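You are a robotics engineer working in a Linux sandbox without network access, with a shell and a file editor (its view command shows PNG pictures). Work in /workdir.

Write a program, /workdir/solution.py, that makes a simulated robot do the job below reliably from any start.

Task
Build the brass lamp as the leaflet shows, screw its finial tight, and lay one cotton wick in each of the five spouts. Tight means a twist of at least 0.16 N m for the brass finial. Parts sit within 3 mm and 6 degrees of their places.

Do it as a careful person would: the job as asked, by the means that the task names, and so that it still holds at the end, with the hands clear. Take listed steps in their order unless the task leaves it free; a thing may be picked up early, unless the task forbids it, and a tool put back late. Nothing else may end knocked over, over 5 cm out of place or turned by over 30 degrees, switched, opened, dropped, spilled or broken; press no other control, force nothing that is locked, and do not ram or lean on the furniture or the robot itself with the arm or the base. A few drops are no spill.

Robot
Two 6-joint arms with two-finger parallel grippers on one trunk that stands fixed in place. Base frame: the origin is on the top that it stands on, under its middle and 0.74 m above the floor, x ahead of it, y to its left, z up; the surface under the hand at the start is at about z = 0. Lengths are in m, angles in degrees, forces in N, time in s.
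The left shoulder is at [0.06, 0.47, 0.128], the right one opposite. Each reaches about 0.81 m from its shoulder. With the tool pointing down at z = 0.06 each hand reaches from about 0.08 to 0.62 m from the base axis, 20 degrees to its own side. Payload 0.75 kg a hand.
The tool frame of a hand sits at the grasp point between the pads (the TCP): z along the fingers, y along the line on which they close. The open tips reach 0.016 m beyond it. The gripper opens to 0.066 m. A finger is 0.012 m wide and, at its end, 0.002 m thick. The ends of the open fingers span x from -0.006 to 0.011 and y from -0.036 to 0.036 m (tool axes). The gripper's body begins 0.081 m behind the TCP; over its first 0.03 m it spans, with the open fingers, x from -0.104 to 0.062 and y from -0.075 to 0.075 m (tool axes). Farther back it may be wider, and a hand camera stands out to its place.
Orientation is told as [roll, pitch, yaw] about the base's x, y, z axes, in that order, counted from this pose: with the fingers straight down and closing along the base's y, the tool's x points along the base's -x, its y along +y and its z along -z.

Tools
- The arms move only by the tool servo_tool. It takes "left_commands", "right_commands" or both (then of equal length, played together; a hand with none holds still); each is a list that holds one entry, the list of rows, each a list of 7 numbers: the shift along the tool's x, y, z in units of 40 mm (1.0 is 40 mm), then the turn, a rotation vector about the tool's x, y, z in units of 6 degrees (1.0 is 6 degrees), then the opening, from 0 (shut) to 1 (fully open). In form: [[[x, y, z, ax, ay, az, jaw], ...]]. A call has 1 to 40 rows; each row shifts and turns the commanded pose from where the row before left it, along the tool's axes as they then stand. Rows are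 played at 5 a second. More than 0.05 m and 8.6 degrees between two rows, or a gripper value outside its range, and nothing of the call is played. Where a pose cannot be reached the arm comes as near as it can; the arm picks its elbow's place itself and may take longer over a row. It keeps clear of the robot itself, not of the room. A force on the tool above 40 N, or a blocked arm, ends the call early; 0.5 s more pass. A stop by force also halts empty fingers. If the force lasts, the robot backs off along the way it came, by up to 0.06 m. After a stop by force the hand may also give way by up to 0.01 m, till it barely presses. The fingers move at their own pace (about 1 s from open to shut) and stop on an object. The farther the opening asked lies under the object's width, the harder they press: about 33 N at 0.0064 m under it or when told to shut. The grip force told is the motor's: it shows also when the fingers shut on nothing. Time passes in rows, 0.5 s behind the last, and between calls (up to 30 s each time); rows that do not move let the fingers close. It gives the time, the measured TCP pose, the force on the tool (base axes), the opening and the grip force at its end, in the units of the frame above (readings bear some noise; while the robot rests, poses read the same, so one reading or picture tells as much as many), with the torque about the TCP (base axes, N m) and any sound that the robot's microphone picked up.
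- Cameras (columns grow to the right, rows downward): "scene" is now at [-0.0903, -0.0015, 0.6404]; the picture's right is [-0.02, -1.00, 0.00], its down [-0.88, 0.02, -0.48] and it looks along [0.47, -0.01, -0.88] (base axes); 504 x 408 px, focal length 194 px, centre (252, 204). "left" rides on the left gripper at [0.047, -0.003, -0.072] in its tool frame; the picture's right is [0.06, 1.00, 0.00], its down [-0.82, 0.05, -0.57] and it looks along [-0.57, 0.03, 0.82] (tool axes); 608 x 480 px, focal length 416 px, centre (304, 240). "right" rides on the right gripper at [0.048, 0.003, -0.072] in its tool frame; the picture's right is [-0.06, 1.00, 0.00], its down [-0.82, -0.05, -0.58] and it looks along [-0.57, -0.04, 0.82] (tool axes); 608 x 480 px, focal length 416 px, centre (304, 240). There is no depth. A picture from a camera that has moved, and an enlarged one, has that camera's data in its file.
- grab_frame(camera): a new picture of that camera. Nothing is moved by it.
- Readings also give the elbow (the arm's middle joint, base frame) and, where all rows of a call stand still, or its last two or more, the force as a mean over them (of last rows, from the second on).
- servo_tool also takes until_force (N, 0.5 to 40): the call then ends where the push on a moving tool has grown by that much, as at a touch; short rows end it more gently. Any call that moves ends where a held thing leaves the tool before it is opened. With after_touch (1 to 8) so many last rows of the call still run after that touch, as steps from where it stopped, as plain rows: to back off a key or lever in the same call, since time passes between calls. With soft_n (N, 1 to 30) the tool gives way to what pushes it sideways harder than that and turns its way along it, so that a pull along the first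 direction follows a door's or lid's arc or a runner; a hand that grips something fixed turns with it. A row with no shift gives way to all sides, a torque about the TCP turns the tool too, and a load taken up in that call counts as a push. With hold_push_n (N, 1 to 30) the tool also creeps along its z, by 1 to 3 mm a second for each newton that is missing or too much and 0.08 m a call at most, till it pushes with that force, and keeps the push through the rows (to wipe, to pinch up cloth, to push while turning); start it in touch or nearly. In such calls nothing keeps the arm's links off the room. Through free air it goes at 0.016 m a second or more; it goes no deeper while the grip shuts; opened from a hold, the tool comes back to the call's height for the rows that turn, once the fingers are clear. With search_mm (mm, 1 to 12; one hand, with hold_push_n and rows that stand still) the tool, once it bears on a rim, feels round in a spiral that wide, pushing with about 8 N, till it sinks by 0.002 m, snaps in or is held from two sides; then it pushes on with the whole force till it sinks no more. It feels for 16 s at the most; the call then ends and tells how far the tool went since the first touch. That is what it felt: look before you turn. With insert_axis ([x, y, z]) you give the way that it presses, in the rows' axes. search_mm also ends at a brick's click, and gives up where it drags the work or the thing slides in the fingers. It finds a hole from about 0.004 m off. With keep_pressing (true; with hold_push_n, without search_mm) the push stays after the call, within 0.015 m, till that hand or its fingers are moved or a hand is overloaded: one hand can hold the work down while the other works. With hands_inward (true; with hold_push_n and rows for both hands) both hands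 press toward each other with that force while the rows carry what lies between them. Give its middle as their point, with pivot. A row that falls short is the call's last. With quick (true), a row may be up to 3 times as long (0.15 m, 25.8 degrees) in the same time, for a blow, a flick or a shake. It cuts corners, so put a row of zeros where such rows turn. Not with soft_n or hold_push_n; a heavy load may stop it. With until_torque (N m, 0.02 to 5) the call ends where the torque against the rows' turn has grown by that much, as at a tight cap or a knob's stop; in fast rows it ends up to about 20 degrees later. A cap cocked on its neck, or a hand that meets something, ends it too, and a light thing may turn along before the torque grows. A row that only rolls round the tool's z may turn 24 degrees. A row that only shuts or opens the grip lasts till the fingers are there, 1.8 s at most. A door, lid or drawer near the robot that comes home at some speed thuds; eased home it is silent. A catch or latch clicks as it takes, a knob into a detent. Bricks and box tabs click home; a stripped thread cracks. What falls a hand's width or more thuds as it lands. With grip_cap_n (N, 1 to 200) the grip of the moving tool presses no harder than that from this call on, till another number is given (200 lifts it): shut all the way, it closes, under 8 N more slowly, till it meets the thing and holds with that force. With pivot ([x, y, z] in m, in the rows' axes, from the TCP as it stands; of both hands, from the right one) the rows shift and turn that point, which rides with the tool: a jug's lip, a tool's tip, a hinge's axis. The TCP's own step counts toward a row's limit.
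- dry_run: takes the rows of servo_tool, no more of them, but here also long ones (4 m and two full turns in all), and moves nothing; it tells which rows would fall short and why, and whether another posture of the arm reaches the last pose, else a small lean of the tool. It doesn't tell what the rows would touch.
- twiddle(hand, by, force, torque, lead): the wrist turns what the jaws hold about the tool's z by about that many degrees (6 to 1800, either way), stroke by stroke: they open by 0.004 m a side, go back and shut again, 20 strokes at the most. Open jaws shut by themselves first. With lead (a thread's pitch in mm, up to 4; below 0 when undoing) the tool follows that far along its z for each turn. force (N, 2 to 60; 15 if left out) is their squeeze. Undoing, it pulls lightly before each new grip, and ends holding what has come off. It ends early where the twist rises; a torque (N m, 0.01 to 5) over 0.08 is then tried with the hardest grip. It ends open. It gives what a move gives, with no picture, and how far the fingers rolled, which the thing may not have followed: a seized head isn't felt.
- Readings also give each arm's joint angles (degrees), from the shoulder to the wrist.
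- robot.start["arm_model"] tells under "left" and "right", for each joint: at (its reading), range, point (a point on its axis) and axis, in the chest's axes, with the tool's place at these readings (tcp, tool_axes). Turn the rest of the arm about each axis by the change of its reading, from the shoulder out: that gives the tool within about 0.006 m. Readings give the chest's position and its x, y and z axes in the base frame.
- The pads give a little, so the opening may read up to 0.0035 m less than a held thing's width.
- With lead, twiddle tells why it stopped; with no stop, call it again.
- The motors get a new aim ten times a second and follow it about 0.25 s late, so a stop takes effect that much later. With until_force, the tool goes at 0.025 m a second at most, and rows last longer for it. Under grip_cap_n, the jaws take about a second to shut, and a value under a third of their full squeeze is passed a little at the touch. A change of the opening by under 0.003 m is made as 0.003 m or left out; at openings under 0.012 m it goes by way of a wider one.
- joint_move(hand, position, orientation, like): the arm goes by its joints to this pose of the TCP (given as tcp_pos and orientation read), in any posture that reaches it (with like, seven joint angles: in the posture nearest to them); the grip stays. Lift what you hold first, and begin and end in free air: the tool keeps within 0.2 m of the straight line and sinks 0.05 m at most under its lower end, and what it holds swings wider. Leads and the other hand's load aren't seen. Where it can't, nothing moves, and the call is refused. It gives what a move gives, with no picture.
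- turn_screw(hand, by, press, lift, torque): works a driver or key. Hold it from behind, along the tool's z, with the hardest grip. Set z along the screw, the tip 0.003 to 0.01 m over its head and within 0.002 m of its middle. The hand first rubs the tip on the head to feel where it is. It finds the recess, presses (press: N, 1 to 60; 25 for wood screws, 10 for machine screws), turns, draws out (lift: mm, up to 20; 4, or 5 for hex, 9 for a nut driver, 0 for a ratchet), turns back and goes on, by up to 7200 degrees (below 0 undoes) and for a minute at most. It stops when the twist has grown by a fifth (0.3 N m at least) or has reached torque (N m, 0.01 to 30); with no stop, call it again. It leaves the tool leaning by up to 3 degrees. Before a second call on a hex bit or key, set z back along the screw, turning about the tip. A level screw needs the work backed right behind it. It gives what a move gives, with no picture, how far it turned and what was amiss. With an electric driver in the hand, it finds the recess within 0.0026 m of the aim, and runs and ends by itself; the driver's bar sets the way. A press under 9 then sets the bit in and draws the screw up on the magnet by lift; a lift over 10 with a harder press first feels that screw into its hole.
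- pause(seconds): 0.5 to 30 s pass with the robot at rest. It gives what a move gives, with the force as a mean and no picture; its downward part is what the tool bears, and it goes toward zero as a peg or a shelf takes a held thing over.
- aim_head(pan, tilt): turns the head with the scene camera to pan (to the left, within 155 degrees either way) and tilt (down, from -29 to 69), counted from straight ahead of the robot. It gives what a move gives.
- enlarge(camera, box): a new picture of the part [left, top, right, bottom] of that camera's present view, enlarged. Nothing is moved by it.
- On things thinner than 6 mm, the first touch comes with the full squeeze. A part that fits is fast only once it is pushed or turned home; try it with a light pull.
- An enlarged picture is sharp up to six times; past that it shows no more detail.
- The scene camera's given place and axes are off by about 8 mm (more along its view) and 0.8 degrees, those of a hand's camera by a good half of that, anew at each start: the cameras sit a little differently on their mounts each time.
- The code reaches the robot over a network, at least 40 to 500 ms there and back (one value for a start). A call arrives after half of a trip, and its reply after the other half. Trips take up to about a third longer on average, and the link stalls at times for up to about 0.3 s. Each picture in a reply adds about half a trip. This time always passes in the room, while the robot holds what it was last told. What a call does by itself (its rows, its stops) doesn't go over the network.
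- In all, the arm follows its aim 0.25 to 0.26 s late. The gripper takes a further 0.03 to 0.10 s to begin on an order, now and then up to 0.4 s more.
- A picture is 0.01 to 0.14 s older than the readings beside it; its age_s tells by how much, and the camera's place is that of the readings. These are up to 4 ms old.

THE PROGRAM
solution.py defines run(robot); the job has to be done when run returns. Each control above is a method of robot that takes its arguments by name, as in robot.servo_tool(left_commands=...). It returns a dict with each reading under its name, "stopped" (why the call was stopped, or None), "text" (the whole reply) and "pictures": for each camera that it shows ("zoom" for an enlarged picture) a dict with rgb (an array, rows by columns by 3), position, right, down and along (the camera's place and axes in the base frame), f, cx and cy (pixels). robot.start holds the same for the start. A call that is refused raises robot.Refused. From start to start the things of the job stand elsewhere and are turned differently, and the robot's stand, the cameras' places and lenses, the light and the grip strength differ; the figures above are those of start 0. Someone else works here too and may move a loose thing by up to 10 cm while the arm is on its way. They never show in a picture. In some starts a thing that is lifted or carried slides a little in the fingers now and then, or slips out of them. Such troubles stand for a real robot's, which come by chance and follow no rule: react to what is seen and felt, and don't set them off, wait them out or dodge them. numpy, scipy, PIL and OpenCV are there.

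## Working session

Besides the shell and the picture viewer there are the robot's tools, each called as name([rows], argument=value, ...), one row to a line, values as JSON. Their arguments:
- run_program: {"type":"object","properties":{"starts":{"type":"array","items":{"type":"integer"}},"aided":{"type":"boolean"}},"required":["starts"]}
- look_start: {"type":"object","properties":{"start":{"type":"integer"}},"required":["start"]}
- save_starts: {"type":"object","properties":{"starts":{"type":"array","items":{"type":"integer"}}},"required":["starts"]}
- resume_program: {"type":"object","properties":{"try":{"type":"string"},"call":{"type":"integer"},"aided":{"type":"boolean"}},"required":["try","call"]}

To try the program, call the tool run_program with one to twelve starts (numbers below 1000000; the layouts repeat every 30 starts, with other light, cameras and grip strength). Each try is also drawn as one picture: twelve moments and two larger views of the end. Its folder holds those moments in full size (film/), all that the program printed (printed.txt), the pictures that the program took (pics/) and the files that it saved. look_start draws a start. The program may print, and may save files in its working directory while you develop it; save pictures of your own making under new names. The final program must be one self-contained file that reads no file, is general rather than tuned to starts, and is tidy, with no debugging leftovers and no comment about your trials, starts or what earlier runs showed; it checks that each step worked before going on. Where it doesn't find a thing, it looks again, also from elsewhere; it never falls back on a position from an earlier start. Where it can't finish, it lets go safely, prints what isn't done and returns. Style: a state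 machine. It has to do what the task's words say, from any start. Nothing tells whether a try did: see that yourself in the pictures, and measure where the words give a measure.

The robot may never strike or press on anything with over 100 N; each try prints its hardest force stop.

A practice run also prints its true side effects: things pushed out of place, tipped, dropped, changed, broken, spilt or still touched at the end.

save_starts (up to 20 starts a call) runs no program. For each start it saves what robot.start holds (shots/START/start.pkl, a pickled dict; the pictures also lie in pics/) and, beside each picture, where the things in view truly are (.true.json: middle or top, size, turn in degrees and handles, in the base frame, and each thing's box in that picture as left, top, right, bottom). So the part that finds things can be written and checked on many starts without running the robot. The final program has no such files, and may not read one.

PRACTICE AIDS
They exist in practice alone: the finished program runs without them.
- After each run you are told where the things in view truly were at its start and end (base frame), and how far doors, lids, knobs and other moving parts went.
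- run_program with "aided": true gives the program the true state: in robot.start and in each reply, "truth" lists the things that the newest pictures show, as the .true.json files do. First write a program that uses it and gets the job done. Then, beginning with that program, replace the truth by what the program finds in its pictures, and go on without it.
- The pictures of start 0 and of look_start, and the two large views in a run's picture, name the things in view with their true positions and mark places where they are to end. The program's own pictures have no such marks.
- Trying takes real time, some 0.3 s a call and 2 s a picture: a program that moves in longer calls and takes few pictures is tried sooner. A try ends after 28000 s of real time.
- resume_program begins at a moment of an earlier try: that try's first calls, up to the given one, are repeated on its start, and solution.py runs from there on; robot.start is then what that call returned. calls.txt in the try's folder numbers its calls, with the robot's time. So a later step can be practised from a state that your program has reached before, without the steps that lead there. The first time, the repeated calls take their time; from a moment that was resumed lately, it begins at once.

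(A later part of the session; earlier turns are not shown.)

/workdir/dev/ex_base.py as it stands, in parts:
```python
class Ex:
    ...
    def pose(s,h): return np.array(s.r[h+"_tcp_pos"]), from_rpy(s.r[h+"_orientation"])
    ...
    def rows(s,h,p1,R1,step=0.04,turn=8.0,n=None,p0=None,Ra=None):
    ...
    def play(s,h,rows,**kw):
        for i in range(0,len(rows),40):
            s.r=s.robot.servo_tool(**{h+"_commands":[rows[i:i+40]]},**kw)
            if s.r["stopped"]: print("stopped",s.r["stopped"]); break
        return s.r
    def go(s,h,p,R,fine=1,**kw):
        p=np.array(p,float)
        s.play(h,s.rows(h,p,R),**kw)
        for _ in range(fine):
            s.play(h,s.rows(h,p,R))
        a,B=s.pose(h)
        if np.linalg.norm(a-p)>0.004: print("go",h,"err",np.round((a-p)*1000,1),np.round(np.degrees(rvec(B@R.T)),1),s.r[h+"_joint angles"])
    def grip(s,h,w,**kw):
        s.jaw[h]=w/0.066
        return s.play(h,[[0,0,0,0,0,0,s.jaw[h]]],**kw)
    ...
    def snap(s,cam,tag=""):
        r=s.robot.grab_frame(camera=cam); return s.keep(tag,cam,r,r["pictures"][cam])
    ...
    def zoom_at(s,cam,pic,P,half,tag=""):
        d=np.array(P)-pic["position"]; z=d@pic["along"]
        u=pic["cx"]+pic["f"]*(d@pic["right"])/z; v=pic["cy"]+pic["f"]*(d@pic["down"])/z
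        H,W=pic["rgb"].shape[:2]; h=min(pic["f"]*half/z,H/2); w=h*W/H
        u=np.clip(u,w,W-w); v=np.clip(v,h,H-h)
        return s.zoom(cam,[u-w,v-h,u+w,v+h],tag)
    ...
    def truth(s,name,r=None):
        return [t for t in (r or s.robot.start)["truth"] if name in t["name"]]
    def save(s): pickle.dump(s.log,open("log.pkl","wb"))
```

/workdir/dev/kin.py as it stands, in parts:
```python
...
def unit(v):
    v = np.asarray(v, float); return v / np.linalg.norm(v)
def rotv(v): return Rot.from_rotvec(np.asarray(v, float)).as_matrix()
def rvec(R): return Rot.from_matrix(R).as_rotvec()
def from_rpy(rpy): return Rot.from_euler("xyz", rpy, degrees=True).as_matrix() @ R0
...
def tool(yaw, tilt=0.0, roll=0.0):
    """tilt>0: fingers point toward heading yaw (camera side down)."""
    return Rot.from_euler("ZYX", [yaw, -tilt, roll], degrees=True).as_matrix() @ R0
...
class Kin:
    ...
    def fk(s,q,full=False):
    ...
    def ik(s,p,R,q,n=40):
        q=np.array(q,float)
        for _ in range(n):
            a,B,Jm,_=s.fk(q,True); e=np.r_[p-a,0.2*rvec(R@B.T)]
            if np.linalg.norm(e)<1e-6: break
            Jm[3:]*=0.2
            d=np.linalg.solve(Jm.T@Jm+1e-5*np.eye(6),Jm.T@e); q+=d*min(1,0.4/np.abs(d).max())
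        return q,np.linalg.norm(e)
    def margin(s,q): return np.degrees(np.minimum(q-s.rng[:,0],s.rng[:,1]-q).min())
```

```bash
cd /workdir; ls runs/006_start0 ; ls; cat > dev/mont.py <<'EOF'
import sys,pickle
from PIL import Image, ImageDraw
def mont(ims,out,cols=3,scale=1.0,labels=None):
    ims=[Image.fromarray(i) if not isinstance(i,Image.Image) else i for i in ims]
    w=int(max(i.size[0] for i in ims)*scale); h=int(max(i.size[1] for i in ims)*scale)
    W=Image.new('RGB',(w*min(cols,len(ims)),h*((len(ims)+cols-1)//cols)))
    for k,i in enumerate(ims):
        i=i.resize((int(i.size[0]*scale),int(i.size[1]*scale)),Image.LANCZOS)
        if labels: ImageDraw.Draw(i).text((3,3),str(labels[k]),fill=(0,255,255))
        W.paste(i,((k%cols)*w,(k//cols)*h))
    W.save(out)
if __name__=="__main__":
    L=pickle.load(open(sys.argv[1],'rb'))
    idx=[int(x) for x in sys.argv[2].split(',')]
    mont([L[i]['pic']['rgb'][::-1,::-1] if L[i]['cam']!='scene' else L[i]['pic']['rgb'] for i in idx],'/workdir/pics/a.png',int(sys.argv[3]),float(sys.argv[4]),[f"{i} {L[i]['tag']}" for i in idx])
EOF
f=$(find . -name log.pkl | head -1); echo $f; python3 -c "
import pickle
L=pickle.load(open('$f','rb'))
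print([(i,l['tag']) for i,l in enumerate(L)])"; python3 dev/mont.py $f 0,1,2,4,5,6 3 0.85
```

```text
calls.txt
film
film.png
log.pkl
pics
printed.txt
solution.py
dev
lay.py
lay.txt
pics
runs
shots
solution.py
start0
./runs/006_start0/log.pkl
[(0, 'tip'), (1, 'tipz'), (2, 'gripper front'), (3, 'gripper front'), (4, 'gripper side'), (5, 'gripper side'), (6, 'foot'), (7, 'footz'), (8, 'dish'), (9, 'dishz'), (10, 'dish'), (11, 'dishz'), (12, 'sleeve'), (13, 'sleevez'), (14, 'finial'), (15, 'finialz'), (16, 'wick'), (17, 'wickz'), (18, 'bell'), (19, 'bellz'), (20, 'vase'), (21, 'vasez'), (22, 'flared'), (23, 'flaredz'), (24, 'large collar'), (25, 'large collarz'), (26, 'small collar'), (27, 'small collarz'), (28, 'bead'), (29, 'beadz')]
```

View /workdir/pics/a.png

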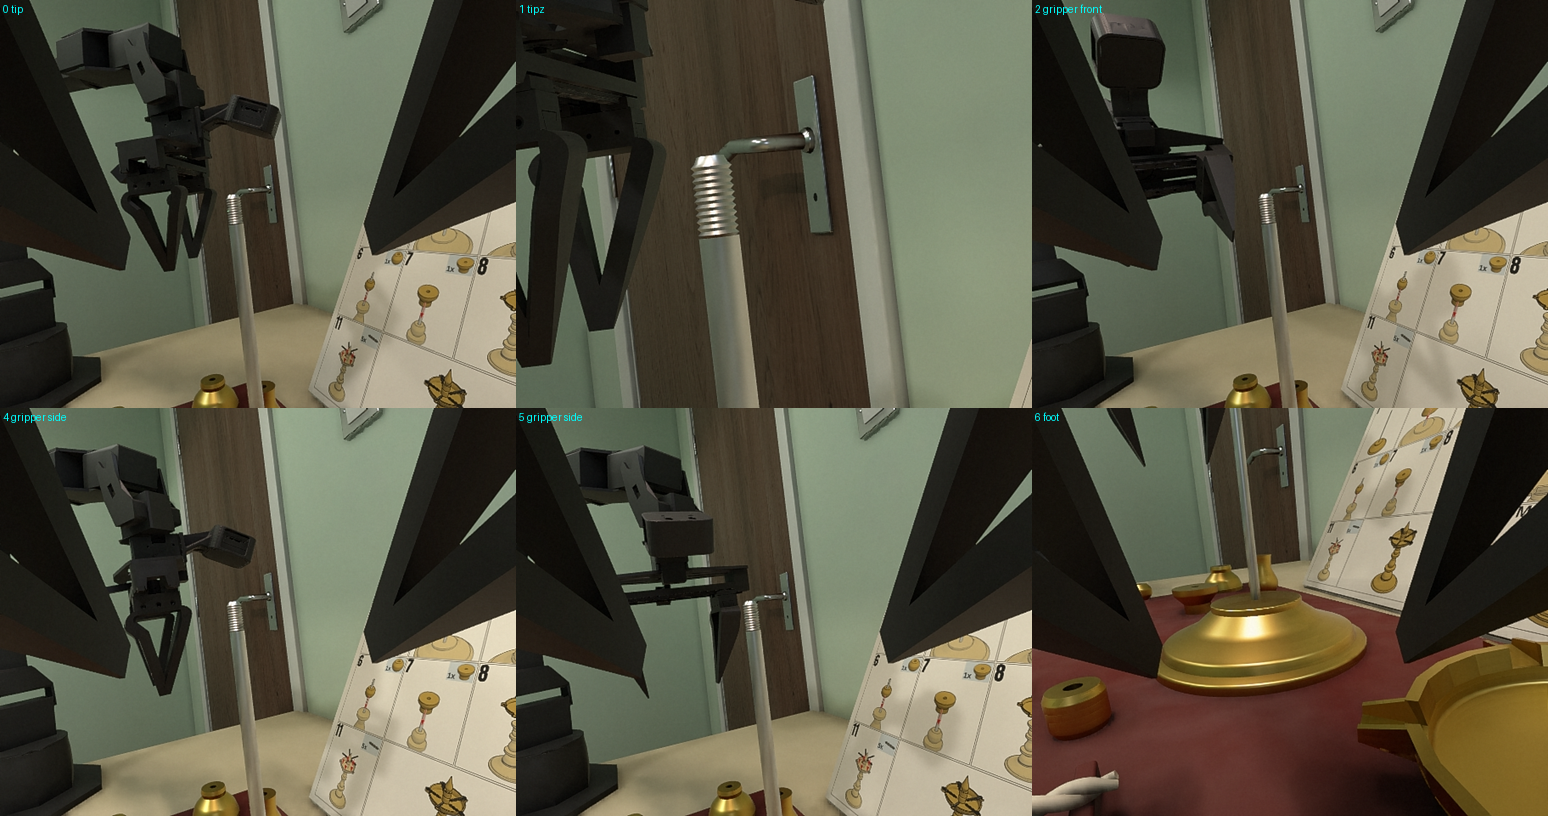

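```bash
cd /workdir; python3 dev/mont.py runs/006_start0/log.pkl 7,9,11,13,15,17,19,21,23,25,27,29 4 0.7
```

```text
(no output)
```

View /workdir/pics/a.png

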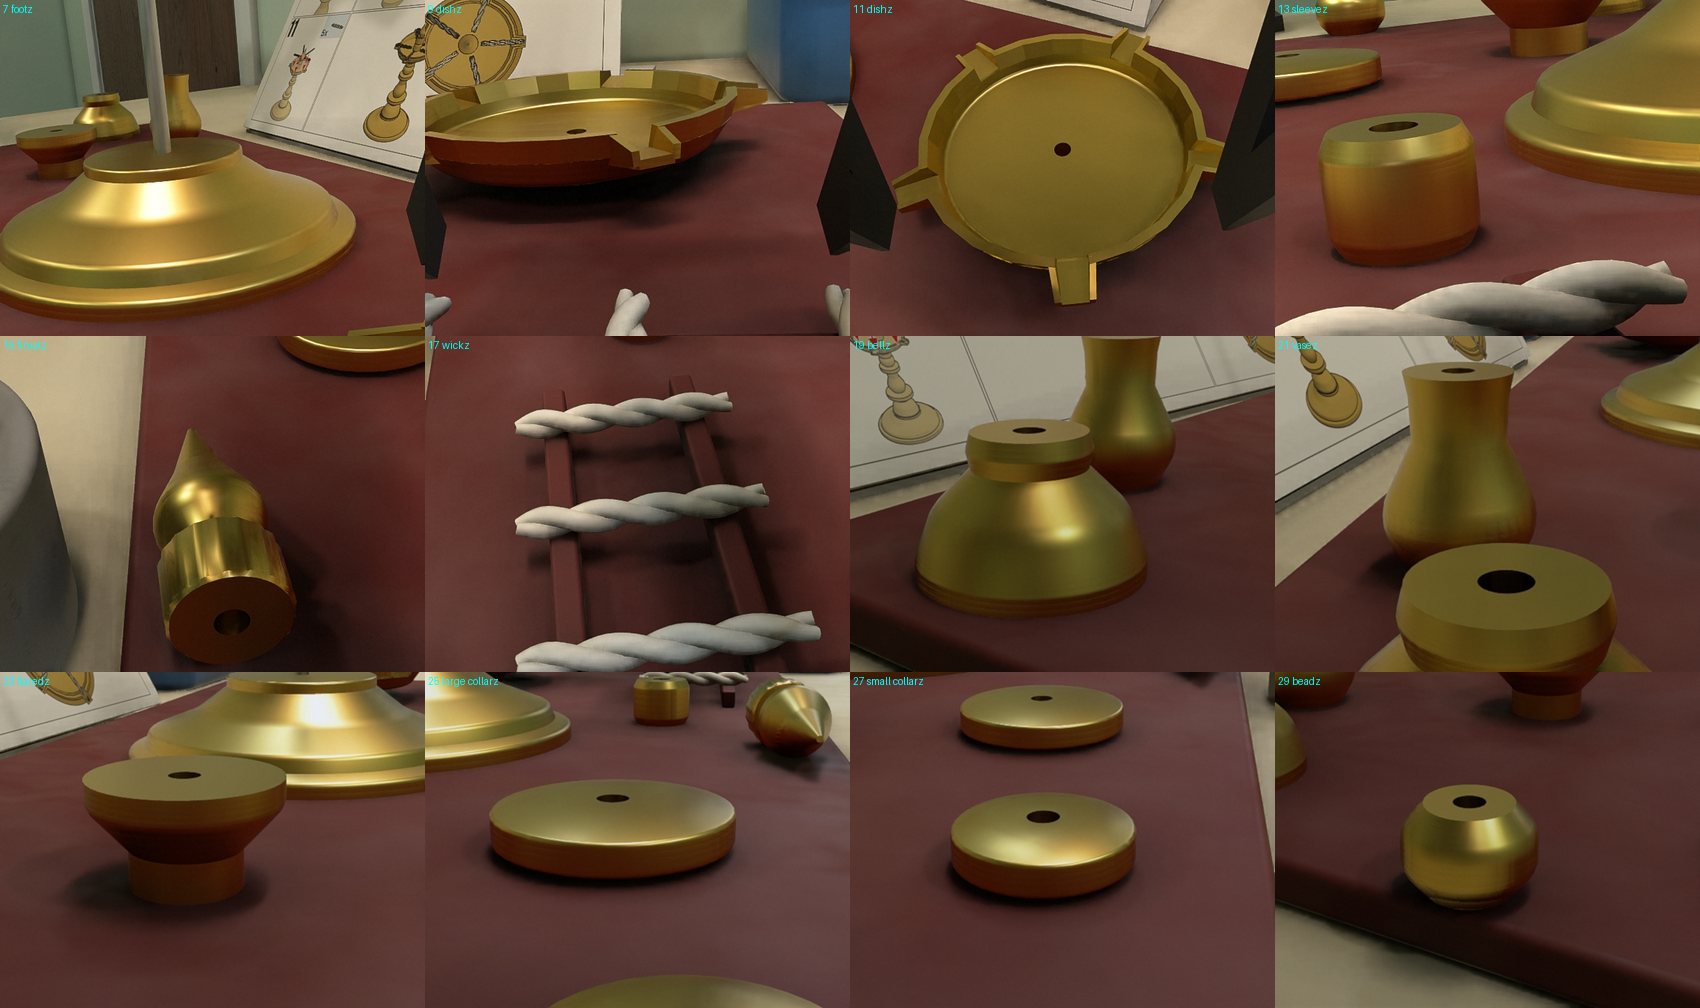

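```bash
cd /workdir; cat > dev/t1.py <<'EOF'
import pickle,numpy as np,cv2,sys
sys.path.insert(0,'dev')
from mont import mont
L=pickle.load(open('runs/006_start0/log.pkl','rb'))
ims=[]
src=[L[i]['pic']['rgb'][::-1,::-1] for i in (6,14,24)]+[pickle.load(open('shots/13/start.pkl','rb'))['pictures']['right']['rgb']]
for rgb in src:
    f=cv2.GaussianBlur(rgb.astype(np.float32),(0,0),0.8)+6
    a=np.log(f[...,0]/f[...,1]); b=np.log(f[...,1]/f[...,2])
    g=lambda x: cv2.applyColorMap(np.clip((x+0.2)/1.5*255,0,255).astype(np.uint8),cv2.COLORMAP_TURBO)[...,::-1]
    ims.append((np.ascontiguousarray(rgb),g(a),g(b)))
mont([i[k] for k in range(3) for i in ims],'pics/a.png',4,0.6)
EOF
python3 dev/t1.py
```

```text
(no output)
```

View /workdir/pics/a.png

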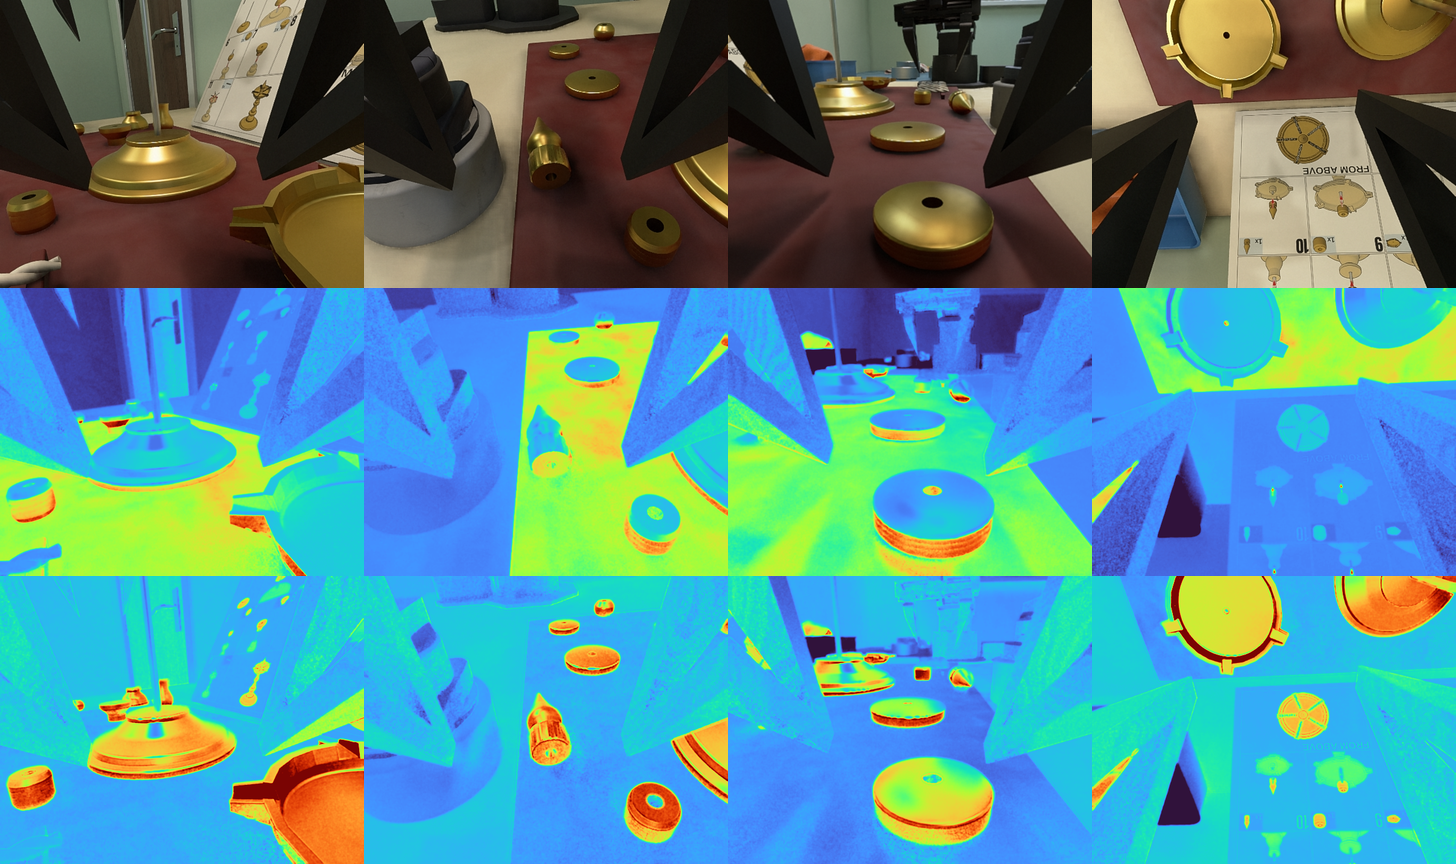

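```bash
cd /workdir/dev && cat > ex2.py <<'EOF'
BODY=np.array([[0,s*y,z,r] for s in(-1,1) for y,z,r in((0.035,0.01,0.008),(0.04,-0.02,0.015),(0.05,-0.05,0.022),(0.06,-0.085,0.025),(0.02,-0.09,0.025))]+[[-0.08,0,-0.11,0.035],[0.05,0,-0.085,0.015],[0,0,-0.13,0.04],[0,0,-0.19,0.045]])
def clear(K,q,foot):
    p,R,_,P=K.fk(q,True)
    C=np.vstack([p+BODY[:,:3]@R.T,[P[2]+(P[4]-P[2])*t for t in(0,.25,.5,.75)]]); r=np.r_[BODY[:,3],[0.045]*4]
    d1=np.hypot(np.hypot(C[:,0]-foot[0],C[:,1]-foot[1]),np.maximum(0,C[:,2]-0.23))-r
    d2=C[:,2]-0.06-r
    d3=np.where(C[:,2]<0.27,(foot[0]+0.135+0.364*C[:,2]-C[:,0])*0.94,np.hypot(np.maximum(0,foot[0]+0.23-C[:,0]),C[:,2]-0.27))-r
    d4=np.hypot(C[:,0],C[:,1])-0.06-r
    return min(d1.min(),d2.min(),d3.min(),d4.min())
def run(robot):
    e=Ex(robot); rng=np.random.default_rng(1)
    try:
        foot=np.array(e.truth("foot")[0]["centre"])
        KK={h:Kin(robot.start["arm_model"][h],np.array([0,0,0.128])) for h in("left","right")}
        for h,sg in(("left",1),("right",-1)):
            p,R=e.pose(h); e.go(h,[p[0],p[1],0.3],R,0); e.go(h,[0.27,0.4*sg,0.25],tool(-20*sg,0),0)
        e.r=robot.aim_head(pan=math.degrees(math.atan2(foot[1],foot[0]+0.08)),tilt=57)
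        p=e.snap("scene","all"); e.zoom_at("scene",p,[foot[0]-0.03,foot[1],0.012],0.27,"board")
        for dy in(-0.18,0,0.18): e.zoom_at("scene",p,[foot[0]-0.05,foot[1]+dy,0.012],0.15,"part")
        for h,sg in(("left",1),("right",-1)):
            K=KK[h]; n=0; tries=0
            for w in (0.066,0.04,0.02,0.0):
                e.grip(h,w); e.snap(h,"fingers")
            e.grip(h,0.066)
            while n<26 and tries<5000:
                tries+=1
                a,B=e.pose(h); q=e.q(h)
                P=np.array([foot[0]+rng.uniform(-0.15,0.08),foot[1]+sg*rng.uniform(-0.12,0.25),0.012])
                yaw=rng.uniform(-150,60)*sg; elev=rng.uniform(35,95); d=rng.uniform(0.24,0.42)
                R=tool(yaw,55.2-elev,rng.uniform(-12,12)); p=P-d*(R@unit([-0.57,0,0.82]))-R@np.array([0.047,0,-0.072])
                if np.linalg.norm(p-a)>0.25: continue
                w=rvec(B.T@R); ok=True
                for t in np.linspace(0.1,1,10):
                    q,err=K.ik(a+(p-a)*t,B@rotv(w*t),q)
                    if err>1e-4 or K.margin(q)<6 or clear(K,q,foot)<0.025 or q[4]<0.3: ok=False;break
                if not ok: continue
                e.go(h,p,R,0); e.snap(h,"cal"); n+=1
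                if n%6==0:
                    for dv in([0,0,0.012],[0,0,-0.012],[0.012,0,0],[-0.012,0,0]):
                        a,B=e.pose(h); e.play(h,e.rows(h,a+dv,B)); e.snap(h,"small")
            a,B=e.pose(h); e.go(h,[a[0],a[1],0.32],B,0); e.go(h,[0.27,0.4*sg,0.3],tool(-20*sg,0),0)
    finally:
        e.log.append(dict(tag="start",start={k:v for k,v in robot.start.items() if k!="pictures"}))
        e.save()
EOF
sed -i 's/if np.linalg.norm(a-p)>0.004: print/if np.linalg.norm(a-p)>0.025: print/' ex_base.py
cat kin.py ex_base.py ex2.py > ../solution.py
```

```text
(no output)
```

run_program(starts=[0,11,13], aided=true)

```text
start 0: the program ran to its end; ended at 185 s after 200 calls; force stops 0; side effects: none; picture: runs/007_start0/film.png
truly, at the start (base frame, m): brass lamp foot middle [0.227, -0.022, 0.12], turned 90.0 degrees; brass bell piece middle [0.276, 0.232, 0.028], turned -77.0 degrees; brass large collar middle [0.131, 0.104, 0.018], turned 103.0 degrees; brass vase piece middle [0.304, 0.157, 0.035], turned -146.0 degrees; brass small collar middle [0.112, 0.203, 0.018], turned 90.0 degrees; brass stem bead middle [0.175, 0.256, 0.022], turned -62.0 degrees; brass flared piece middle [0.219, 0.123, 0.025], turned 122.0 degrees; brass top sleeve middle [0.129, -0.064, 0.021], turned 33.0 degrees; brass oil dish middle [0.255, -0.207, 0.025], turned -80.0 degrees; cotton wick middle [0.117, -0.162, 0.023], turned 0.0 degrees; cotton wick middle [0.117, -0.197, 0.023], turned 0.0 degrees; cotton wick middle [0.117, -0.232, 0.023], turned 0.0 degrees; cotton wick middle [0.117, -0.267, 0.023], turned 0.0 degrees; brass finial middle [0.081, 0.006, 0.024], turned -174.0 degrees; brass lamp leaflet middle [0.469, -0.001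, 0.133], turned -93.0 degrees; red work board middle [0.202, -0.022, 0.01], turned -90.0 degrees
truly, at the end (base frame, m): brass lamp foot middle [0.227, -0.022, 0.12], turned 90.0 degrees; brass bell piece middle [0.276, 0.232, 0.028], turned -77.0 degrees; brass large collar middle [0.131, 0.104, 0.018], turned 103.0 degrees; brass vase piece middle [0.304, 0.157, 0.035], turned -146.0 degrees; brass small collar middle [0.112, 0.203, 0.018], turned 90.0 degrees; brass stem bead middle [0.175, 0.256, 0.022], turned -62.0 degrees; brass flared piece middle [0.219, 0.123, 0.025], turned 122.0 degrees; brass top sleeve middle [0.129, -0.064, 0.021], turned 33.0 degrees; brass oil dish middle [0.255, -0.207, 0.025], turned -80.0 degrees; cotton wick middle [0.117, -0.162, 0.023], turned 0.0 degrees; cotton wick middle [0.117, -0.197, 0.023], turned 0.0 degrees; cotton wick middle [0.117, -0.232, 0.023], turned 0.0 degrees; brass finial middle [0.081, 0.006, 0.024], turned -174.0 degrees; orange t-shirt middle [0.48, -0.451, 0.036], its own corners (two of the hem, then the upper outer ends) [[0.559, -0.447, 0.005], [0.487, -0.455, 0.005], [0.431, -0.353, 0.005], [0.535, -0.528, 0.005]], the middle of its top edge [0.396, -0.428, 0.009], 20% lying open; laundry tub middle [0.483, -0.442, 0.035], turned -90.0 degrees; shallow tiffin tin middle [0.232, -0.722, 0.023], turned 90.0 degrees

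start 11: the program ran to its end; ended at 186 s after 200 calls; force stops 0; side effects: none; picture: runs/007_start11/film.png
truly, at the start (base frame, m): brass lamp foot middle [0.377, 0.028, 0.12], turned 90.0 degrees; brass bell piece middle [0.396, 0.295, 0.028], turned -54.0 degrees; brass large collar middle [0.224, 0.175, 0.018], turned -62.0 degrees; brass vase piece middle [0.467, 0.162, 0.035], turned 175.0 degrees; brass small collar middle [0.26, 0.273, 0.018], turned 153.0 degrees; brass stem bead middle [0.326, 0.27, 0.022], turned -145.0 degrees; brass flared piece middle [0.342, 0.144, 0.025], turned -153.0 degrees; brass top sleeve middle [0.281, -0.021, 0.021], turned -129.0 degrees; brass oil dish middle [0.412, -0.168, 0.025], turned 21.0 degrees; brass finial middle [0.23, -0.018, 0.024], turned -73.0 degrees; red work board middle [0.352, 0.028, 0.01], turned -90.0 degrees; brass lamp leaflet middle [0.623, 0.005, 0.133], turned -91.0 degrees; orange t-shirt middle [0.63, -0.401, 0.036], its own corners (two of the hem, then the upper outer ends) [[0.709, -0.397, 0.005], [0.637, -0.405, 0.005], [0.581, -0.303, 0.005], [0.685, -0.478, 0.005]], the middle of its top edge [0.546, -0.378, 0.009], 20% lying open
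truly, at the end (base frame, m): brass lamp foot middle [0.377, 0.028, 0.12], turned 90.0 degrees; brass bell piece middle [0.396, 0.295, 0.028], turned -54.0 degrees; brass large collar middle [0.224, 0.175, 0.018], turned -62.0 degrees; brass vase piece middle [0.467, 0.162, 0.035], turned 175.0 degrees; brass small collar middle [0.26, 0.273, 0.018], turned 153.0 degrees; brass stem bead middle [0.326, 0.27, 0.022], turned -145.0 degrees; brass flared piece middle [0.342, 0.144, 0.025], turned -153.0 degrees; brass top sleeve middle [0.281, -0.021, 0.021], turned -129.0 degrees; brass oil dish middle [0.412, -0.168, 0.025], turned 21.0 degrees; cotton wick middle [0.267, -0.147, 0.023], turned 0.0 degrees; cotton wick middle [0.267, -0.182, 0.023], turned 0.0 degrees; cotton wick middle [0.267, -0.217, 0.023], turned 0.0 degrees; brass finial middle [0.23, -0.018, 0.024], turned -73.0 degrees; shallow tiffin tin middle [0.237, -0.672, 0.023], turned 90.0 degrees; shallow tiffin tin middle [0.382, -0.672, 0.023], turned 90.0 degrees; orange t-shirt middle [0.63, -0.401, 0.036], its own corners (two of the hem, then the upper outer ends) [[0.709, -0.397, 0.005], [0.637, -0.405, 0.005], [0.581, -0.303, 0.005], [0.685, -0.478, 0.005]], the middle of its top edge [0.546, -0.378, 0.009], 20% lying open

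start 13: the program ran to its end; ended at 258 s after 200 calls; force stops 0; side effects: none; picture: runs/007_start13/film.png
truly, at the start (base frame, m): brass lamp foot middle [0.327, 0.028, 0.12], turned 90.0 degrees; brass bell piece middle [0.388, 0.3, 0.028], turned 125.0 degrees; brass large collar middle [0.18, 0.163, 0.018], turned -108.0 degrees; brass vase piece middle [0.395, 0.144, 0.035], turned 34.0 degrees; brass small collar middle [0.214, 0.279, 0.018], turned 87.0 degrees; brass stem bead middle [0.302, 0.253, 0.022], turned 90.0 degrees; brass flared piece middle [0.302, 0.166, 0.025], turned 90.0 degrees; brass top sleeve middle [0.139, 0.075, 0.011], turned -94.0 degrees; brass oil dish middle [0.355, -0.156, 0.025], turned -80.0 degrees; cotton wick middle [0.217, -0.077, 0.023], turned 0.0 degrees; cotton wick middle [0.217, -0.112, 0.023], turned 0.0 degrees; cotton wick middle [0.217, -0.147, 0.023], turned 0.0 degrees; cotton wick middle [0.217, -0.182, 0.023], turned 0.0 degrees; cotton wick middle [0.217, -0.217, 0.023], turned 0.0 degrees; brass finial middle [0.2, 0.017, 0.024], turned 153.0 degrees; red work board middle [0.302, 0.028, 0.01], turned -90.0 degrees
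truly, at the end (base frame, m): brass lamp foot middle [0.327, 0.028, 0.12], turned 90.0 degrees; brass bell piece middle [0.388, 0.3, 0.028], turned 125.0 degrees; brass large collar middle [0.18, 0.163, 0.018], turned -108.0 degrees; brass vase piece middle [0.41, 0.196, 0.035], turned 32.0 degrees; brass small collar middle [0.214, 0.279, 0.018], turned 87.0 degrees; brass stem bead middle [0.302, 0.253, 0.022], turned 90.0 degrees; brass flared piece middle [0.302, 0.166, 0.025], turned 90.0 degrees; brass top sleeve middle [0.139, 0.075, 0.011], turned -94.0 degrees; brass oil dish middle [0.355, -0.156, 0.025], turned -80.0 degrees; cotton wick middle [0.217, -0.077, 0.023], turned 0.0 degrees; cotton wick middle [0.217, -0.112, 0.023], turned 0.0 degrees; cotton wick middle [0.217, -0.147, 0.023], turned 0.0 degrees; cotton wick middle [0.217, -0.182, 0.023], turned 0.0 degrees; cotton wick middle [0.217, -0.217, 0.023], turned 0.0 degrees; brass finial middle [0.2, 0.017, 0.024], turned 153.0 degrees; shallow tiffin tin middle [0.332, -0.672, 0.023], turned 90.0 degrees
```

```bash
ls /workdir/runs; df -h /workdir | tail -1
```

```text
002_start1
004_start0
005_start0
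006_start0
007_start0
007_start11
007_start13
/dev/vda        252G  1.9G   80G   3% /
```

```bash
cd /workdir/dev && cat > pnp.py <<'EOF'
import pickle,sys,cv2
from kin import *
from scipy.optimize import least_squares
from scipy import ndimage as ni
from mont import mont
TOPS={"bell":0.044,"large":0.023,"vase":0.057,"small":0.023,"bead":0.032,"flared":0.037,"sleeve":0.030}
def camof(pic):
    R=np.array([pic['right'],pic['down'],pic['along']]).T; u,_,v=np.linalg.svd(R); return np.array(pic['position']),u@v
def proj(pic,c,R,P):
    X=(np.atleast_2d(P)-c)@R; return np.c_[pic['cx']+pic['f']*X[:,0]/X[:,2],pic['cy']+pic['f']*X[:,1]/X[:,2]]-0.5,X[:,2]
def feats(rgb):
    f=rgb.astype(np.float32); g=cv2.GaussianBlur(f,(0,0),0.8)+6
    return f,np.log(g[...,0]/g[...,1]),np.log(g[...,1]/g[...,2])
def holes(f,a,b):
    g=cv2.GaussianBlur(f[...,1],(0,0),0.6)
    cl=cv2.morphologyEx(g,cv2.MORPH_CLOSE,cv2.getStructuringElement(cv2.MORPH_ELLIPSE,(25,25)))
    m=(g<0.5*cl)&(cl>45); lab,n=ni.label(m); out=[]
    for i,sl in enumerate(ni.find_objects(lab)):
        ys,xs=sl
        if ys.start<4 or xs.start<4 or ys.stop>g.shape[0]-4 or xs.stop>g.shape[1]-4: continue
        S=(slice(ys.start-4,ys.stop+4),slice(xs.start-4,xs.stop+4)); k=lab[S]==i+1
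        if not 12<k.sum()<700: continue
        ring=ni.binary_dilation(k,iterations=4)&~ni.binary_dilation(k,iterations=2)
        if (b[S][ring]>0.35).mean()<0.9 or (a[S][ring]<0.5).mean()<0.9: continue
        hi=np.median(g[S][ring]); lo=np.percentile(g[S][k],30)
        w=np.clip((hi*0.8-g[S])/(hi*0.8-lo*1.3),0,1)*ni.binary_dilation(k,iterations=2)
        yy,xx=np.mgrid[S]; out.append([(w*xx).sum()/w.sum(),(w*yy).sum()/w.sum(),w.sum()])
    return np.array(out).reshape(-1,3)
def board_pts(bc,c):
    P=[];T=[];N=[]
    for n,h,L in(((1,0),0.14,0.29),((-1,0),0.14,0.29),((0,1),0.29,0.14),((0,-1),0.29,0.14)):
        n=np.array([*n,0.]); t=np.array([-n[1],n[0],0]); o=np.array([bc[0],bc[1],0])+n*h
        facing=(c-o)@n>0
        for s in np.arange(-L+0.01,L-0.005,0.005): P.append(o+t*s+[0,0,0.0005 if facing else 0.0115]); T.append(t); N.append(n)
    return np.array(P),np.array(T),np.array(N)
def solve(pic,truth,bc,draw=False,init=None):
    f,a,b=feats(pic['rgb']); c0,Rc=camof(pic); H=holes(f,a,b); x=np.zeros(6) if init is None else init.copy()
    HP=np.array([[t['centre'][0],t['centre'][1],z] for t in truth for k,z in TOPS.items() if k in t['name'] and t['tilt']==0 and t['foot_top_z'][0]>0.011]).reshape(-1,3)
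    sc=pic['f']/416
    for rad in (60,25,8,4,4):
        c,R=c0+x[:3],rotv(x[3:])@Rc
        P,T,N=board_pts(bc,c); u,z=proj(pic,c,R,P); u2,_=proj(pic,c,R,P+T*1e-3); u3,_=proj(pic,c,R,P+N*1e-3)
        t=u2-u; n=np.c_[-t[:,1],t[:,0]]; n/=np.linalg.norm(n,axis=1)[:,None]; n*=np.sign((n*(u3-u)).sum(1))[:,None]
        s=np.arange(-rad-5,rad+5.1,0.5); X=(u[:,None]+n[:,None]*s[None,:,None]).astype(np.float32)
        A=cv2.remap(a,X[...,0],X[...,1],cv2.INTER_LINEAR,borderValue=np.nan); G=cv2.remap(np.ascontiguousarray(f[...,1]),X[...,0],X[...,1],cv2.INTER_LINEAR,borderValue=np.nan);Bb=cv2.remap(b,X[...,0],X[...,1],cv2.INTER_LINEAR,borderValue=np.nan)
        ok=(A[:,:-16]>0.35)&(Bb[:,:-16]<0.35)&(A[:,16:]<0.25)&(G[:,16:]>60)&(Bb[:,16:]<0.45)
        D=np.nan_to_num(G[:,9:-7]-G[:,7:-9])*ok; j=D[:,1:-1].argmax(1)+1; I=np.arange(len(P)); good=(D[I,j]>8)&(z>0.05)
        den=D[I,j-1]-2*D[I,j]+D[I,j+1]; off=s[j+8]+0.5*np.where(den<0,0.5*(D[I,j-1]-D[I,j+1])/np.where(den<0,den,1),0)
        E=(u+n*off[:,None])[good]; Pn,nn=P[good],n[good]
        hp=[];hu=[]
        if len(H) and len(HP) and rad<30:
            v,z=proj(pic,c,R,HP)
            for k in range(len(HP)):
                d=np.linalg.norm(H[:,:2]-v[k],axis=1)
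                if d.min()<rad*1.2+3 and z[k]>0: hp.append(HP[k]);hu.append(H[d.argmin(),:2])
        hp=np.array(hp).reshape(-1,3);hu=np.array(hu).reshape(-1,2)
        def res(x):
            c,R=c0+x[:3],rotv(x[3:])@Rc
            return np.r_[((proj(pic,c,R,Pn)[0]-E)*nn).sum(1)/1.0,(proj(pic,c,R,hp)[0]-hu).ravel()/0.7,x[:3]/0.02,x[3:]/0.1]
        r=least_squares(res,x,loss='soft_l1',f_scale=max(1,rad/8)); x=r.x
    C=np.linalg.inv(r.jac.T@r.jac); e=r.fun[:len(Pn)]
    out=dict(x=x,C=C,c=c0+x[:3],R=rotv(x[3:])@Rc,ne=len(Pn),nh=len(hp),rms=np.sqrt(np.mean(e**2)) if len(e) else 0,hr=np.abs(r.fun[len(Pn):-6]).max()*0.7 if len(hp) else 0,Pn=Pn,nn=nn,E=E,hp=hp,hu=hu)
    return out
if __name__=="__main__":
  for run in sys.argv[1:]:
    L=pickle.load(open(f'../runs/{run}/log.pkl','rb')); st=L[-1]['start']
    foot=[t for t in st['truth'] if 'foot' in t['name']][0]['centre']; bc=[foot[0]-0.025,foot[1]]
    O=[]
    for i,l in enumerate(L):
        if l['tag'] in('cal','small','board'):
            o=solve(l['pic'],l['truth'],bc); sd=np.sqrt(np.diag(o['C'])); o.update(i=i,cam=l['cam'],state=l['state'],pic={k:v for k,v in l['pic'].items() if k!='rgb'},tag=l['tag']); O.append(o)
            if run==sys.argv[1] and sd[:3].max()<0.002: print(i,l['cam'][0],l['tag'],np.round(o['x'][:3]*1000,1),np.round(np.degrees(o['x'][3:]),2),'sd',np.round(sd[:3].max()*1000,1),o['ne'],o['nh'],round(o['rms'],2),round(o['hr'],1))
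    pickle.dump((st,O),open(f'pnp_{run}.pkl','wb'))
EOF
python3 pnp.py 007_start0 007_start11 007_start13
```

```text
1 s board [  1.2   0.6 -15.1] [0.44 0.33 0.47] sd 1.7 301 7 0.31 0.7
9 l cal [-0.8 -3.3 12.5] [ 0.4  -0.92 -2.26] sd 1.7 76 4 0.18 1.1
10 l cal [-0.6  4.   8. ] [-0.26 -1.67 -2.5 ] sd 1.0 103 4 0.3 1.1
11 l cal [-9.9  1.5  4.4] [-0.22 -2.07 -2.74] sd 1.4 89 3 0.21 1.4
12 l cal [-5.9 -5.8  4.7] [-0.48 -1.65 -1.64] sd 1.7 77 4 0.27 0.8
14 l cal [-10.4  -0.6   3.6] [-1.06 -2.13 -2.07] sd 1.1 117 6 0.24 0.8
15 l small [-10.8  -0.2   3.5] [-1.04 -2.37 -2.13] sd 1.1 114 6 0.29 0.8
16 l small [-10.8  -0.5   3.6] [-1.   -2.37 -2.14] sd 1.1 113 6 0.22 0.8
17 l small [-10.6  -0.3   3.3] [-0.9  -2.44 -2.19] sd 1.0 92 6 0.26 0.8
18 l small [-11.   -0.4   3.4] [-0.98 -2.37 -2.16] sd 1.1 114 6 0.24 0.8
23 l cal [-9.8 -2.3  5.6] [-1.11 -2.05 -2.29] sd 0.8 144 5 0.27 1.3
24 l cal [ 4.7 -1.6 10.2] [ 0.6  -1.42 -2.05] sd 1.2 50 2 0.58 1.5
25 l small [ 5.  -0.8  9.8] [ 0.5  -1.38 -2.  ] sd 1.1 62 4 0.65 1.7
26 l small [ 4.7 -0.7 10.1] [ 0.5  -1.49 -2.05] sd 1.3 56 3 0.55 1.8
27 l small [ 3.7 -1.6 11.6] [ 0.63 -1.75 -2.15] sd 1.4 45 2 0.32 1.8
28 l small [ 4.7 -1.4 10.1] [ 0.53 -1.48 -2.07] sd 1.3 49 2 0.43 1.8
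29 l cal [-8.9  1.5  4.8] [-0.81 -1.58 -2.53] sd 0.9 137 6 0.42 1.4
30 l cal [-12.3  -4.1   5.8] [-1.75 -1.68 -2.15] sd 2.0 130 5 0.32 0.9
31 l cal [-10.1   1.    3.5] [-0.62 -2.44 -1.95] sd 0.9 122 7 0.17 0.9
33 l cal [6.5 1.8 6.7] [ 0.32 -0.99 -2.64] sd 0.9 51 4 0.67 0.9
39 l cal [-0.1  2.5  9.5] [-0.14 -1.13 -2.27] sd 1.5 83 4 0.24 1.3
40 l cal [5.6 4.9 5.7] [ 0.1  -1.65 -1.82] sd 1.5 136 2 0.3 1.0
43 l cal [-2.   5.1  9.4] [ 0.54 -2.03 -2.1 ] sd 1.0 210 4 0.27 1.5
44 l cal [-9.5 -0.8  4.6] [-0.9  -2.34 -1.42] sd 1.5 191 6 0.23 0.8
45 l small [-9.8 -1.   4.7] [-0.99 -2.32 -1.3 ] sd 1.6 193 6 0.21 0.7
46 l small [-9.7 -0.8  5. ] [-1.   -2.35 -1.33] sd 1.5 193 6 0.23 0.7
47 l small [-9.6 -0.3  4.7] [-0.91 -2.36 -1.33] sd 1.5 189 6 0.19 0.7
48 l small [-9.5 -0.9  4.8] [-0.99 -2.32 -1.3 ] sd 1.5 193 6 0.23 0.8
50 l cal [-0.8 -1.1 10.7] [-0.09 -1.42 -2.33] sd 1.8 113 3 0.15 0.9
57 r cal [-5.7 -3.9 -1.3] [ 1.31  2.64 -1.37] sd 1.4 196 2 0.17 0.5
65 r cal [-2.8 -0.3  8.6] [ 3.02  2.54 -1.9 ] sd 1.9 110 0 0.09 0
66 r cal [ 1.7 -4.2 -1.6] [ 2.64  2.09 -1.49] sd 0.7 163 5 0.42 1.0
68 r cal [-5.7 -3.2  1.2] [ 1.15  2.82 -1.55] sd 1.4 122 4 0.16 0.6
69 r cal [-3.4  1.2  9.5] [ 2.85  1.8  -2.24] sd 2.0 128 2 0.17 1.1
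75 r cal [ 1.8 -1.2 -1.5] [ 2.91  1.57 -2.38] sd 1.3 153 1 0.21 0.5
77 r cal [-10.1  -4.4  -0.6] [-0.43  3.72 -2.02] sd 1.4 160 1 0.44 0.8
78 r cal [-8.7 -3.   2.3] [-0.55  3.85 -1.11] sd 1.6 161 1 0.64 0.5
85 r cal [-13.1 -73.1  -4.9] [ 5.75  0.23 -3.66] sd 1.7 174 0 1.41 0
86 r cal [-5.8 -2.7  1.1] [ 2.    2.34 -1.6 ] sd 1.1 194 4 0.23 1.0
87 r cal [-4.7  0.7  4.2] [ 2.25  3.53 -1.88] sd 1.7 115 0 0.14 0
89 r cal [-7.4 -3.2  0.7] [ 0.67  3.44 -2.6 ] sd 1.8 141 1 0.21 0.2
90 r cal [-9.2 -6.3 -1.9] [-1.41  3.26 -2.  ] sd 1.7 144 1 0.48 0.6
91 r small [-9.3 -6.2 -1.8] [-1.38  3.25 -1.96] sd 1.8 144 1 0.32 0.6
92 r small [-9.2 -6.5 -1.2] [-1.39  3.3  -2.01] sd 1.9 144 1 0.46 0.7
93 r small [-9.3 -6.8 -1.4] [-1.19  3.36 -2.03] sd 1.7 142 1 0.54 0.6
94 r small [-9.  -6.6 -1.5] [-1.32  3.34 -2.06] sd 1.7 142 1 0.53 0.6
95 r cal [-6.9 -0.5  6.4] [ 1.71  3.44 -1.63] sd 1.0 161 2 0.33 0.4
96 r cal [ 2.7 -2.2 10.3] [ 2.92  3.1  -2.06] sd 1.7 94 3 0.19 1.7
```

```bash
cd /workdir/dev && cat > fitk.py <<'EOF'
from pnp import *
import itertools
def prep(st,O,h):
    K=Kin(st['arm_model'][h],np.array([0,0,0.128])); D=[]
    for o in O:
        if o['cam']!=h or o['ne']<25 or o['rms']>1.0 or np.abs(o['x'][:3]).max()>0.04: continue
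        s=o['state']; q=np.radians(s[h+'_joint angles'])[J]; p,R,Jm,P=K.fk(q,True); A=Jm[3:].T
        com=[(P[1]+P[2])/2,(P[2]+P[4])/2,P[4]+(p-P[4])*0.35]; m=[0.8,0.9,0.9]; first=[1,2,4]
        tau=np.array([sum(np.cross(c-P[j],[0,0,-9.8*mm])@A[j] for c,mm,fj in zip(com,m,first) if fj>=j or (fj==4 and j==5 and 0)) for j in range(6)])
        c0,Rc=camof(o['pic']); Rt=from_rpy(s[h+'_orientation'])
        D.append(dict(o=o,q=q,P=P,A=A,tau=tau,c0=c0,Rc=Rc,Rt=Rt,p=np.array(s[h+'_tcp_pos'])))
    return D
NAMES=dict(off=6,mount=6,flex=6,base=6,back=6,gain=6)
PRI=dict(off=[0.03]*6,mount=[0.005]*3+[0.03]*3,flex=[0.01,0.01,0.01,0.03,0.03,0.03],base=[0.005]*3+[0.01]*3,back=[0.01]*6,gain=[0.02]*6)
def pose(d,x):
    dq=x['off']+x['flex']*d['tau']+x['back']*np.tanh(d['tau']/0.1)+x['gain']*d['q']
    c=d['c0']+d['Rt']@x['mount'][:3]; R=rotv(d['Rt']@x['mount'][3:])@d['Rc']
    for j in range(5,-1,-1):
        Q=rotv(d['A'][j]*dq[j]); c=d['P'][j]+Q@(c-d['P'][j]); R=Q@R
    Q=rotv(x['base'][3:]); c=d['P'][0]+Q@(c-d['P'][0])+x['base'][:3]; R=Q@R
    return c,R
def fit(D,use):
    def un(v):
        x={k:np.zeros(n) for k,n in NAMES.items()}; i=0
        for k in use: x[k]=v[i:i+NAMES[k]]; i+=NAMES[k]
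        return x
    pri=np.concatenate([PRI[k] for k in use]); W=[np.linalg.cholesky(np.linalg.inv(d['o']['C']+np.diag([0.0002**2]*3+[0.0005**2]*3))).T for d in D]
    def err(d,x):
        c,R=pose(d,x); return np.r_[c-d['o']['c'],rvec(R@d['o']['R'].T)]
    def res(v):
        x=un(v); return np.concatenate([w@err(d,x) for d,w in zip(D,W)]+[v/pri])
    r=least_squares(res,np.zeros(len(pri)),loss='soft_l1',x_scale=pri); x=un(r.x)
    px=[]
    for d in D:
        c,R=pose(d,x); o=d['o']; e=((proj(o['pic'],c,R,o['Pn'])[0]-o['E'])*o['nn']).sum(1); px.append(np.sqrt(np.mean(e**2)))
    return x,r.cost,np.array(px),np.array([err(d,x) for d in D])
if __name__=="__main__":
  np.set_printoptions(precision=2,suppress=True,linewidth=200)
  for run in sys.argv[1:]:
    st,O=pickle.load(open(f'pnp_{run}.pkl','rb'))
    for h in('left','right'):
        D=prep(st,O,h)
        for use in (['off','mount'],['off','mount','flex'],['off','mount','flex','base'],['off','mount','flex','back'],['off','mount','flex','gain']):
            x,c,px,E=fit(D,use); print(run,h,len(D),use,'cost %.0f px med %.2f 90%% %.2f'%(c,np.median(px),np.percentile(px,90)))
            if len(use)>=3: print('     ',*[f"{k} {np.degrees(x[k]) if k not in('mount','base') else np.r_[x[k][:3]*1000,np.degrees(x[k][3:])]}" for k in (use if len(use)==3 else use[3:])])
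EOF
python3 fitk.py 007_start0 007_start11 007_start13
```

```text
007_start0 left 39 ['off', 'mount'] cost 153 px med 0.52 90% 1.34
007_start0 left 39 ['off', 'mount', 'flex'] cost 142 px med 0.53 90% 1.31
      off [ 0.87  0.29  0.06 -1.79 -1.23 -0.49] mount [ 8.57 -0.92 -9.95  0.42  0.06  0.74] flex [ 0.   -0.01  0.01 -0.42 -0.17  0.  ]
007_start0 left 39 ['off', 'mount', 'flex', 'base'] cost 73 px med 0.40 90% 0.89
      base [-3.05 -2.83  1.86  0.11 -0.2  -0.04]
007_start0 left 39 ['off', 'mount', 'flex', 'back'] cost 141 px med 0.49 90% 1.29
      back [0.   0.03 0.02 0.04 0.09 0.  ]
007_start0 left 39 ['off', 'mount', 'flex', 'gain'] cost 138 px med 0.56 90% 1.29
      gain [ 0.13  0.15  0.09  0.72 -0.12  0.04]
007_start0 right 33 ['off', 'mount'] cost 631 px med 1.10 90% 18.81
007_start0 right 33 ['off', 'mount', 'flex'] cost 585 px med 0.76 90% 18.31
      off [-0.65 -0.24  2.87  3.45 -0.71  0.95] mount [ 5.41 -1.77 -0.48 -0.03  0.08  0.16] flex [ 0.    0.01 -0.71  0.79  0.44  0.  ]
007_start0 right 33 ['off', 'mount', 'flex', 'base'] cost 517 px med 0.51 90% 18.36
      base [-3.3  -3.2   1.41  0.03 -0.01 -0.09]
007_start0 right 33 ['off', 'mount', 'flex', 'back'] cost 580 px med 0.81 90% 18.43
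      back [ 0.   -0.02  0.16  0.13  0.01  0.  ]
007_start0 right 33 ['off', 'mount', 'flex', 'gain'] cost 567 px med 0.69 90% 18.33
      gain [ 0.28  0.82  0.05 -2.18 -0.26  0.07]
007_start11 left 40 ['off', 'mount'] cost 316 px med 1.26 90% 1.82
007_start11 left 40 ['off', 'mount', 'flex'] cost 245 px med 0.87 90% 1.53
      off [ 0.81  1.13 -3.   -3.67  1.57  1.07] mount [-1.71 -3.83 -4.75 -0.17 -0.16 -0.06] flex [ 0.   -0.05  0.59 -0.8  -1.11  0.  ]
007_start11 left 40 ['off', 'mount', 'flex', 'base'] cost 75 px med 0.34 90% 0.69
      base [ 6.31 -2.18  0.87  0.39 -0.02 -0.1 ]
007_start11 left 40 ['off', 'mount', 'flex', 'back'] cost 244 px med 0.85 90% 1.38
      back [-0.    0.1  -0.17 -0.09 -0.07  0.  ]
007_start11 left 40 ['off', 'mount', 'flex', 'gain'] cost 217 px med 0.69 90% 1.17
      gain [-0.43 -1.8  -0.27 -0.23 -0.13 -0.1 ]
007_start11 right 41 ['off', 'mount'] cost 134 px med 0.49 90% 1.05
007_start11 right 41 ['off', 'mount', 'flex'] cost 116 px med 0.48 90% 0.97
      off [ 0.19  0.49 -0.81 -1.23  1.25 -1.58] mount [-0.26 -0.49  1.99  0.23 -0.33 -0.66] flex [ 0.   -0.03  0.03 -0.17  0.04  0.  ]
007_start11 right 41 ['off', 'mount', 'flex', 'base'] cost 71 px med 0.39 90% 0.68
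      base [ 2.58  1.58  0.9  -0.2   0.24  0.03]
007_start11 right 41 ['off', 'mount', 'flex', 'back'] cost 114 px med 0.51 90% 0.86
      back [-0.    0.05 -0.07  0.08  0.04  0.  ]
007_start11 right 41 ['off', 'mount', 'flex', 'gain'] cost 95 px med 0.45 90% 0.92
      gain [-0.07  0.8   0.24 -0.11  0.15 -0.02]
007_start13 left 39 ['off', 'mount'] cost 250 px med 0.89 90% 2.38
007_start13 left 39 ['off', 'mount', 'flex'] cost 222 px med 0.86 90% 2.30
      off [ 1.39 -0.58  3.02 -2.06 -2.14  0.92] mount [ 5.45 -0.47 -7.15 -0.05  0.11 -0.15] flex [ 0.    0.03 -0.63 -0.08  0.64  0.  ]
007_start13 left 39 ['off', 'mount', 'flex', 'base'] cost 74 px med 0.36 90% 0.69
      base [-6.35 -1.63  0.43  0.45  0.03 -0.07]
007_start13 left 39 ['off', 'mount', 'flex', 'back'] cost 220 px med 0.85 90% 2.09
      back [-0.   -0.06  0.17  0.1   0.05  0.  ]
007_start13 left 39 ['off', 'mount', 'flex', 'gain'] cost 212 px med 0.86 90% 2.31
      gain [-0.05  0.04  0.37 -0.78  0.38 -0.01]
007_start13 right 40 ['off', 'mount'] cost 260 px med 0.81 90% 2.16
007_start13 right 40 ['off', 'mount', 'flex'] cost 222 px med 0.92 90% 2.27
      off [ 1.31 -0.86  0.48 -2.28 -1.12  1.57] mount [ 2.39 -0.06 -4.43 -0.27  0.06 -0.71] flex [-0.    0.03 -0.06  0.65  0.45  0.  ]
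007_start13 right 40 ['off', 'mount', 'flex', 'base'] cost 87 px med 0.42 90% 0.68
      base [-5.95  1.63 -0.09 -0.23  0.33  0.07]
007_start13 right 40 ['off', 'mount', 'flex', 'back'] cost 191 px med 0.91 90% 1.65
      back [-0.   -0.07  0.04  0.3  -0.38  0.  ]
007_start13 right 40 ['off', 'mount', 'flex', 'gain'] cost 206 px med 0.84 90% 2.18
      gain [ 0.12  1.33  0.38 -0.48  0.49  0.06]
```

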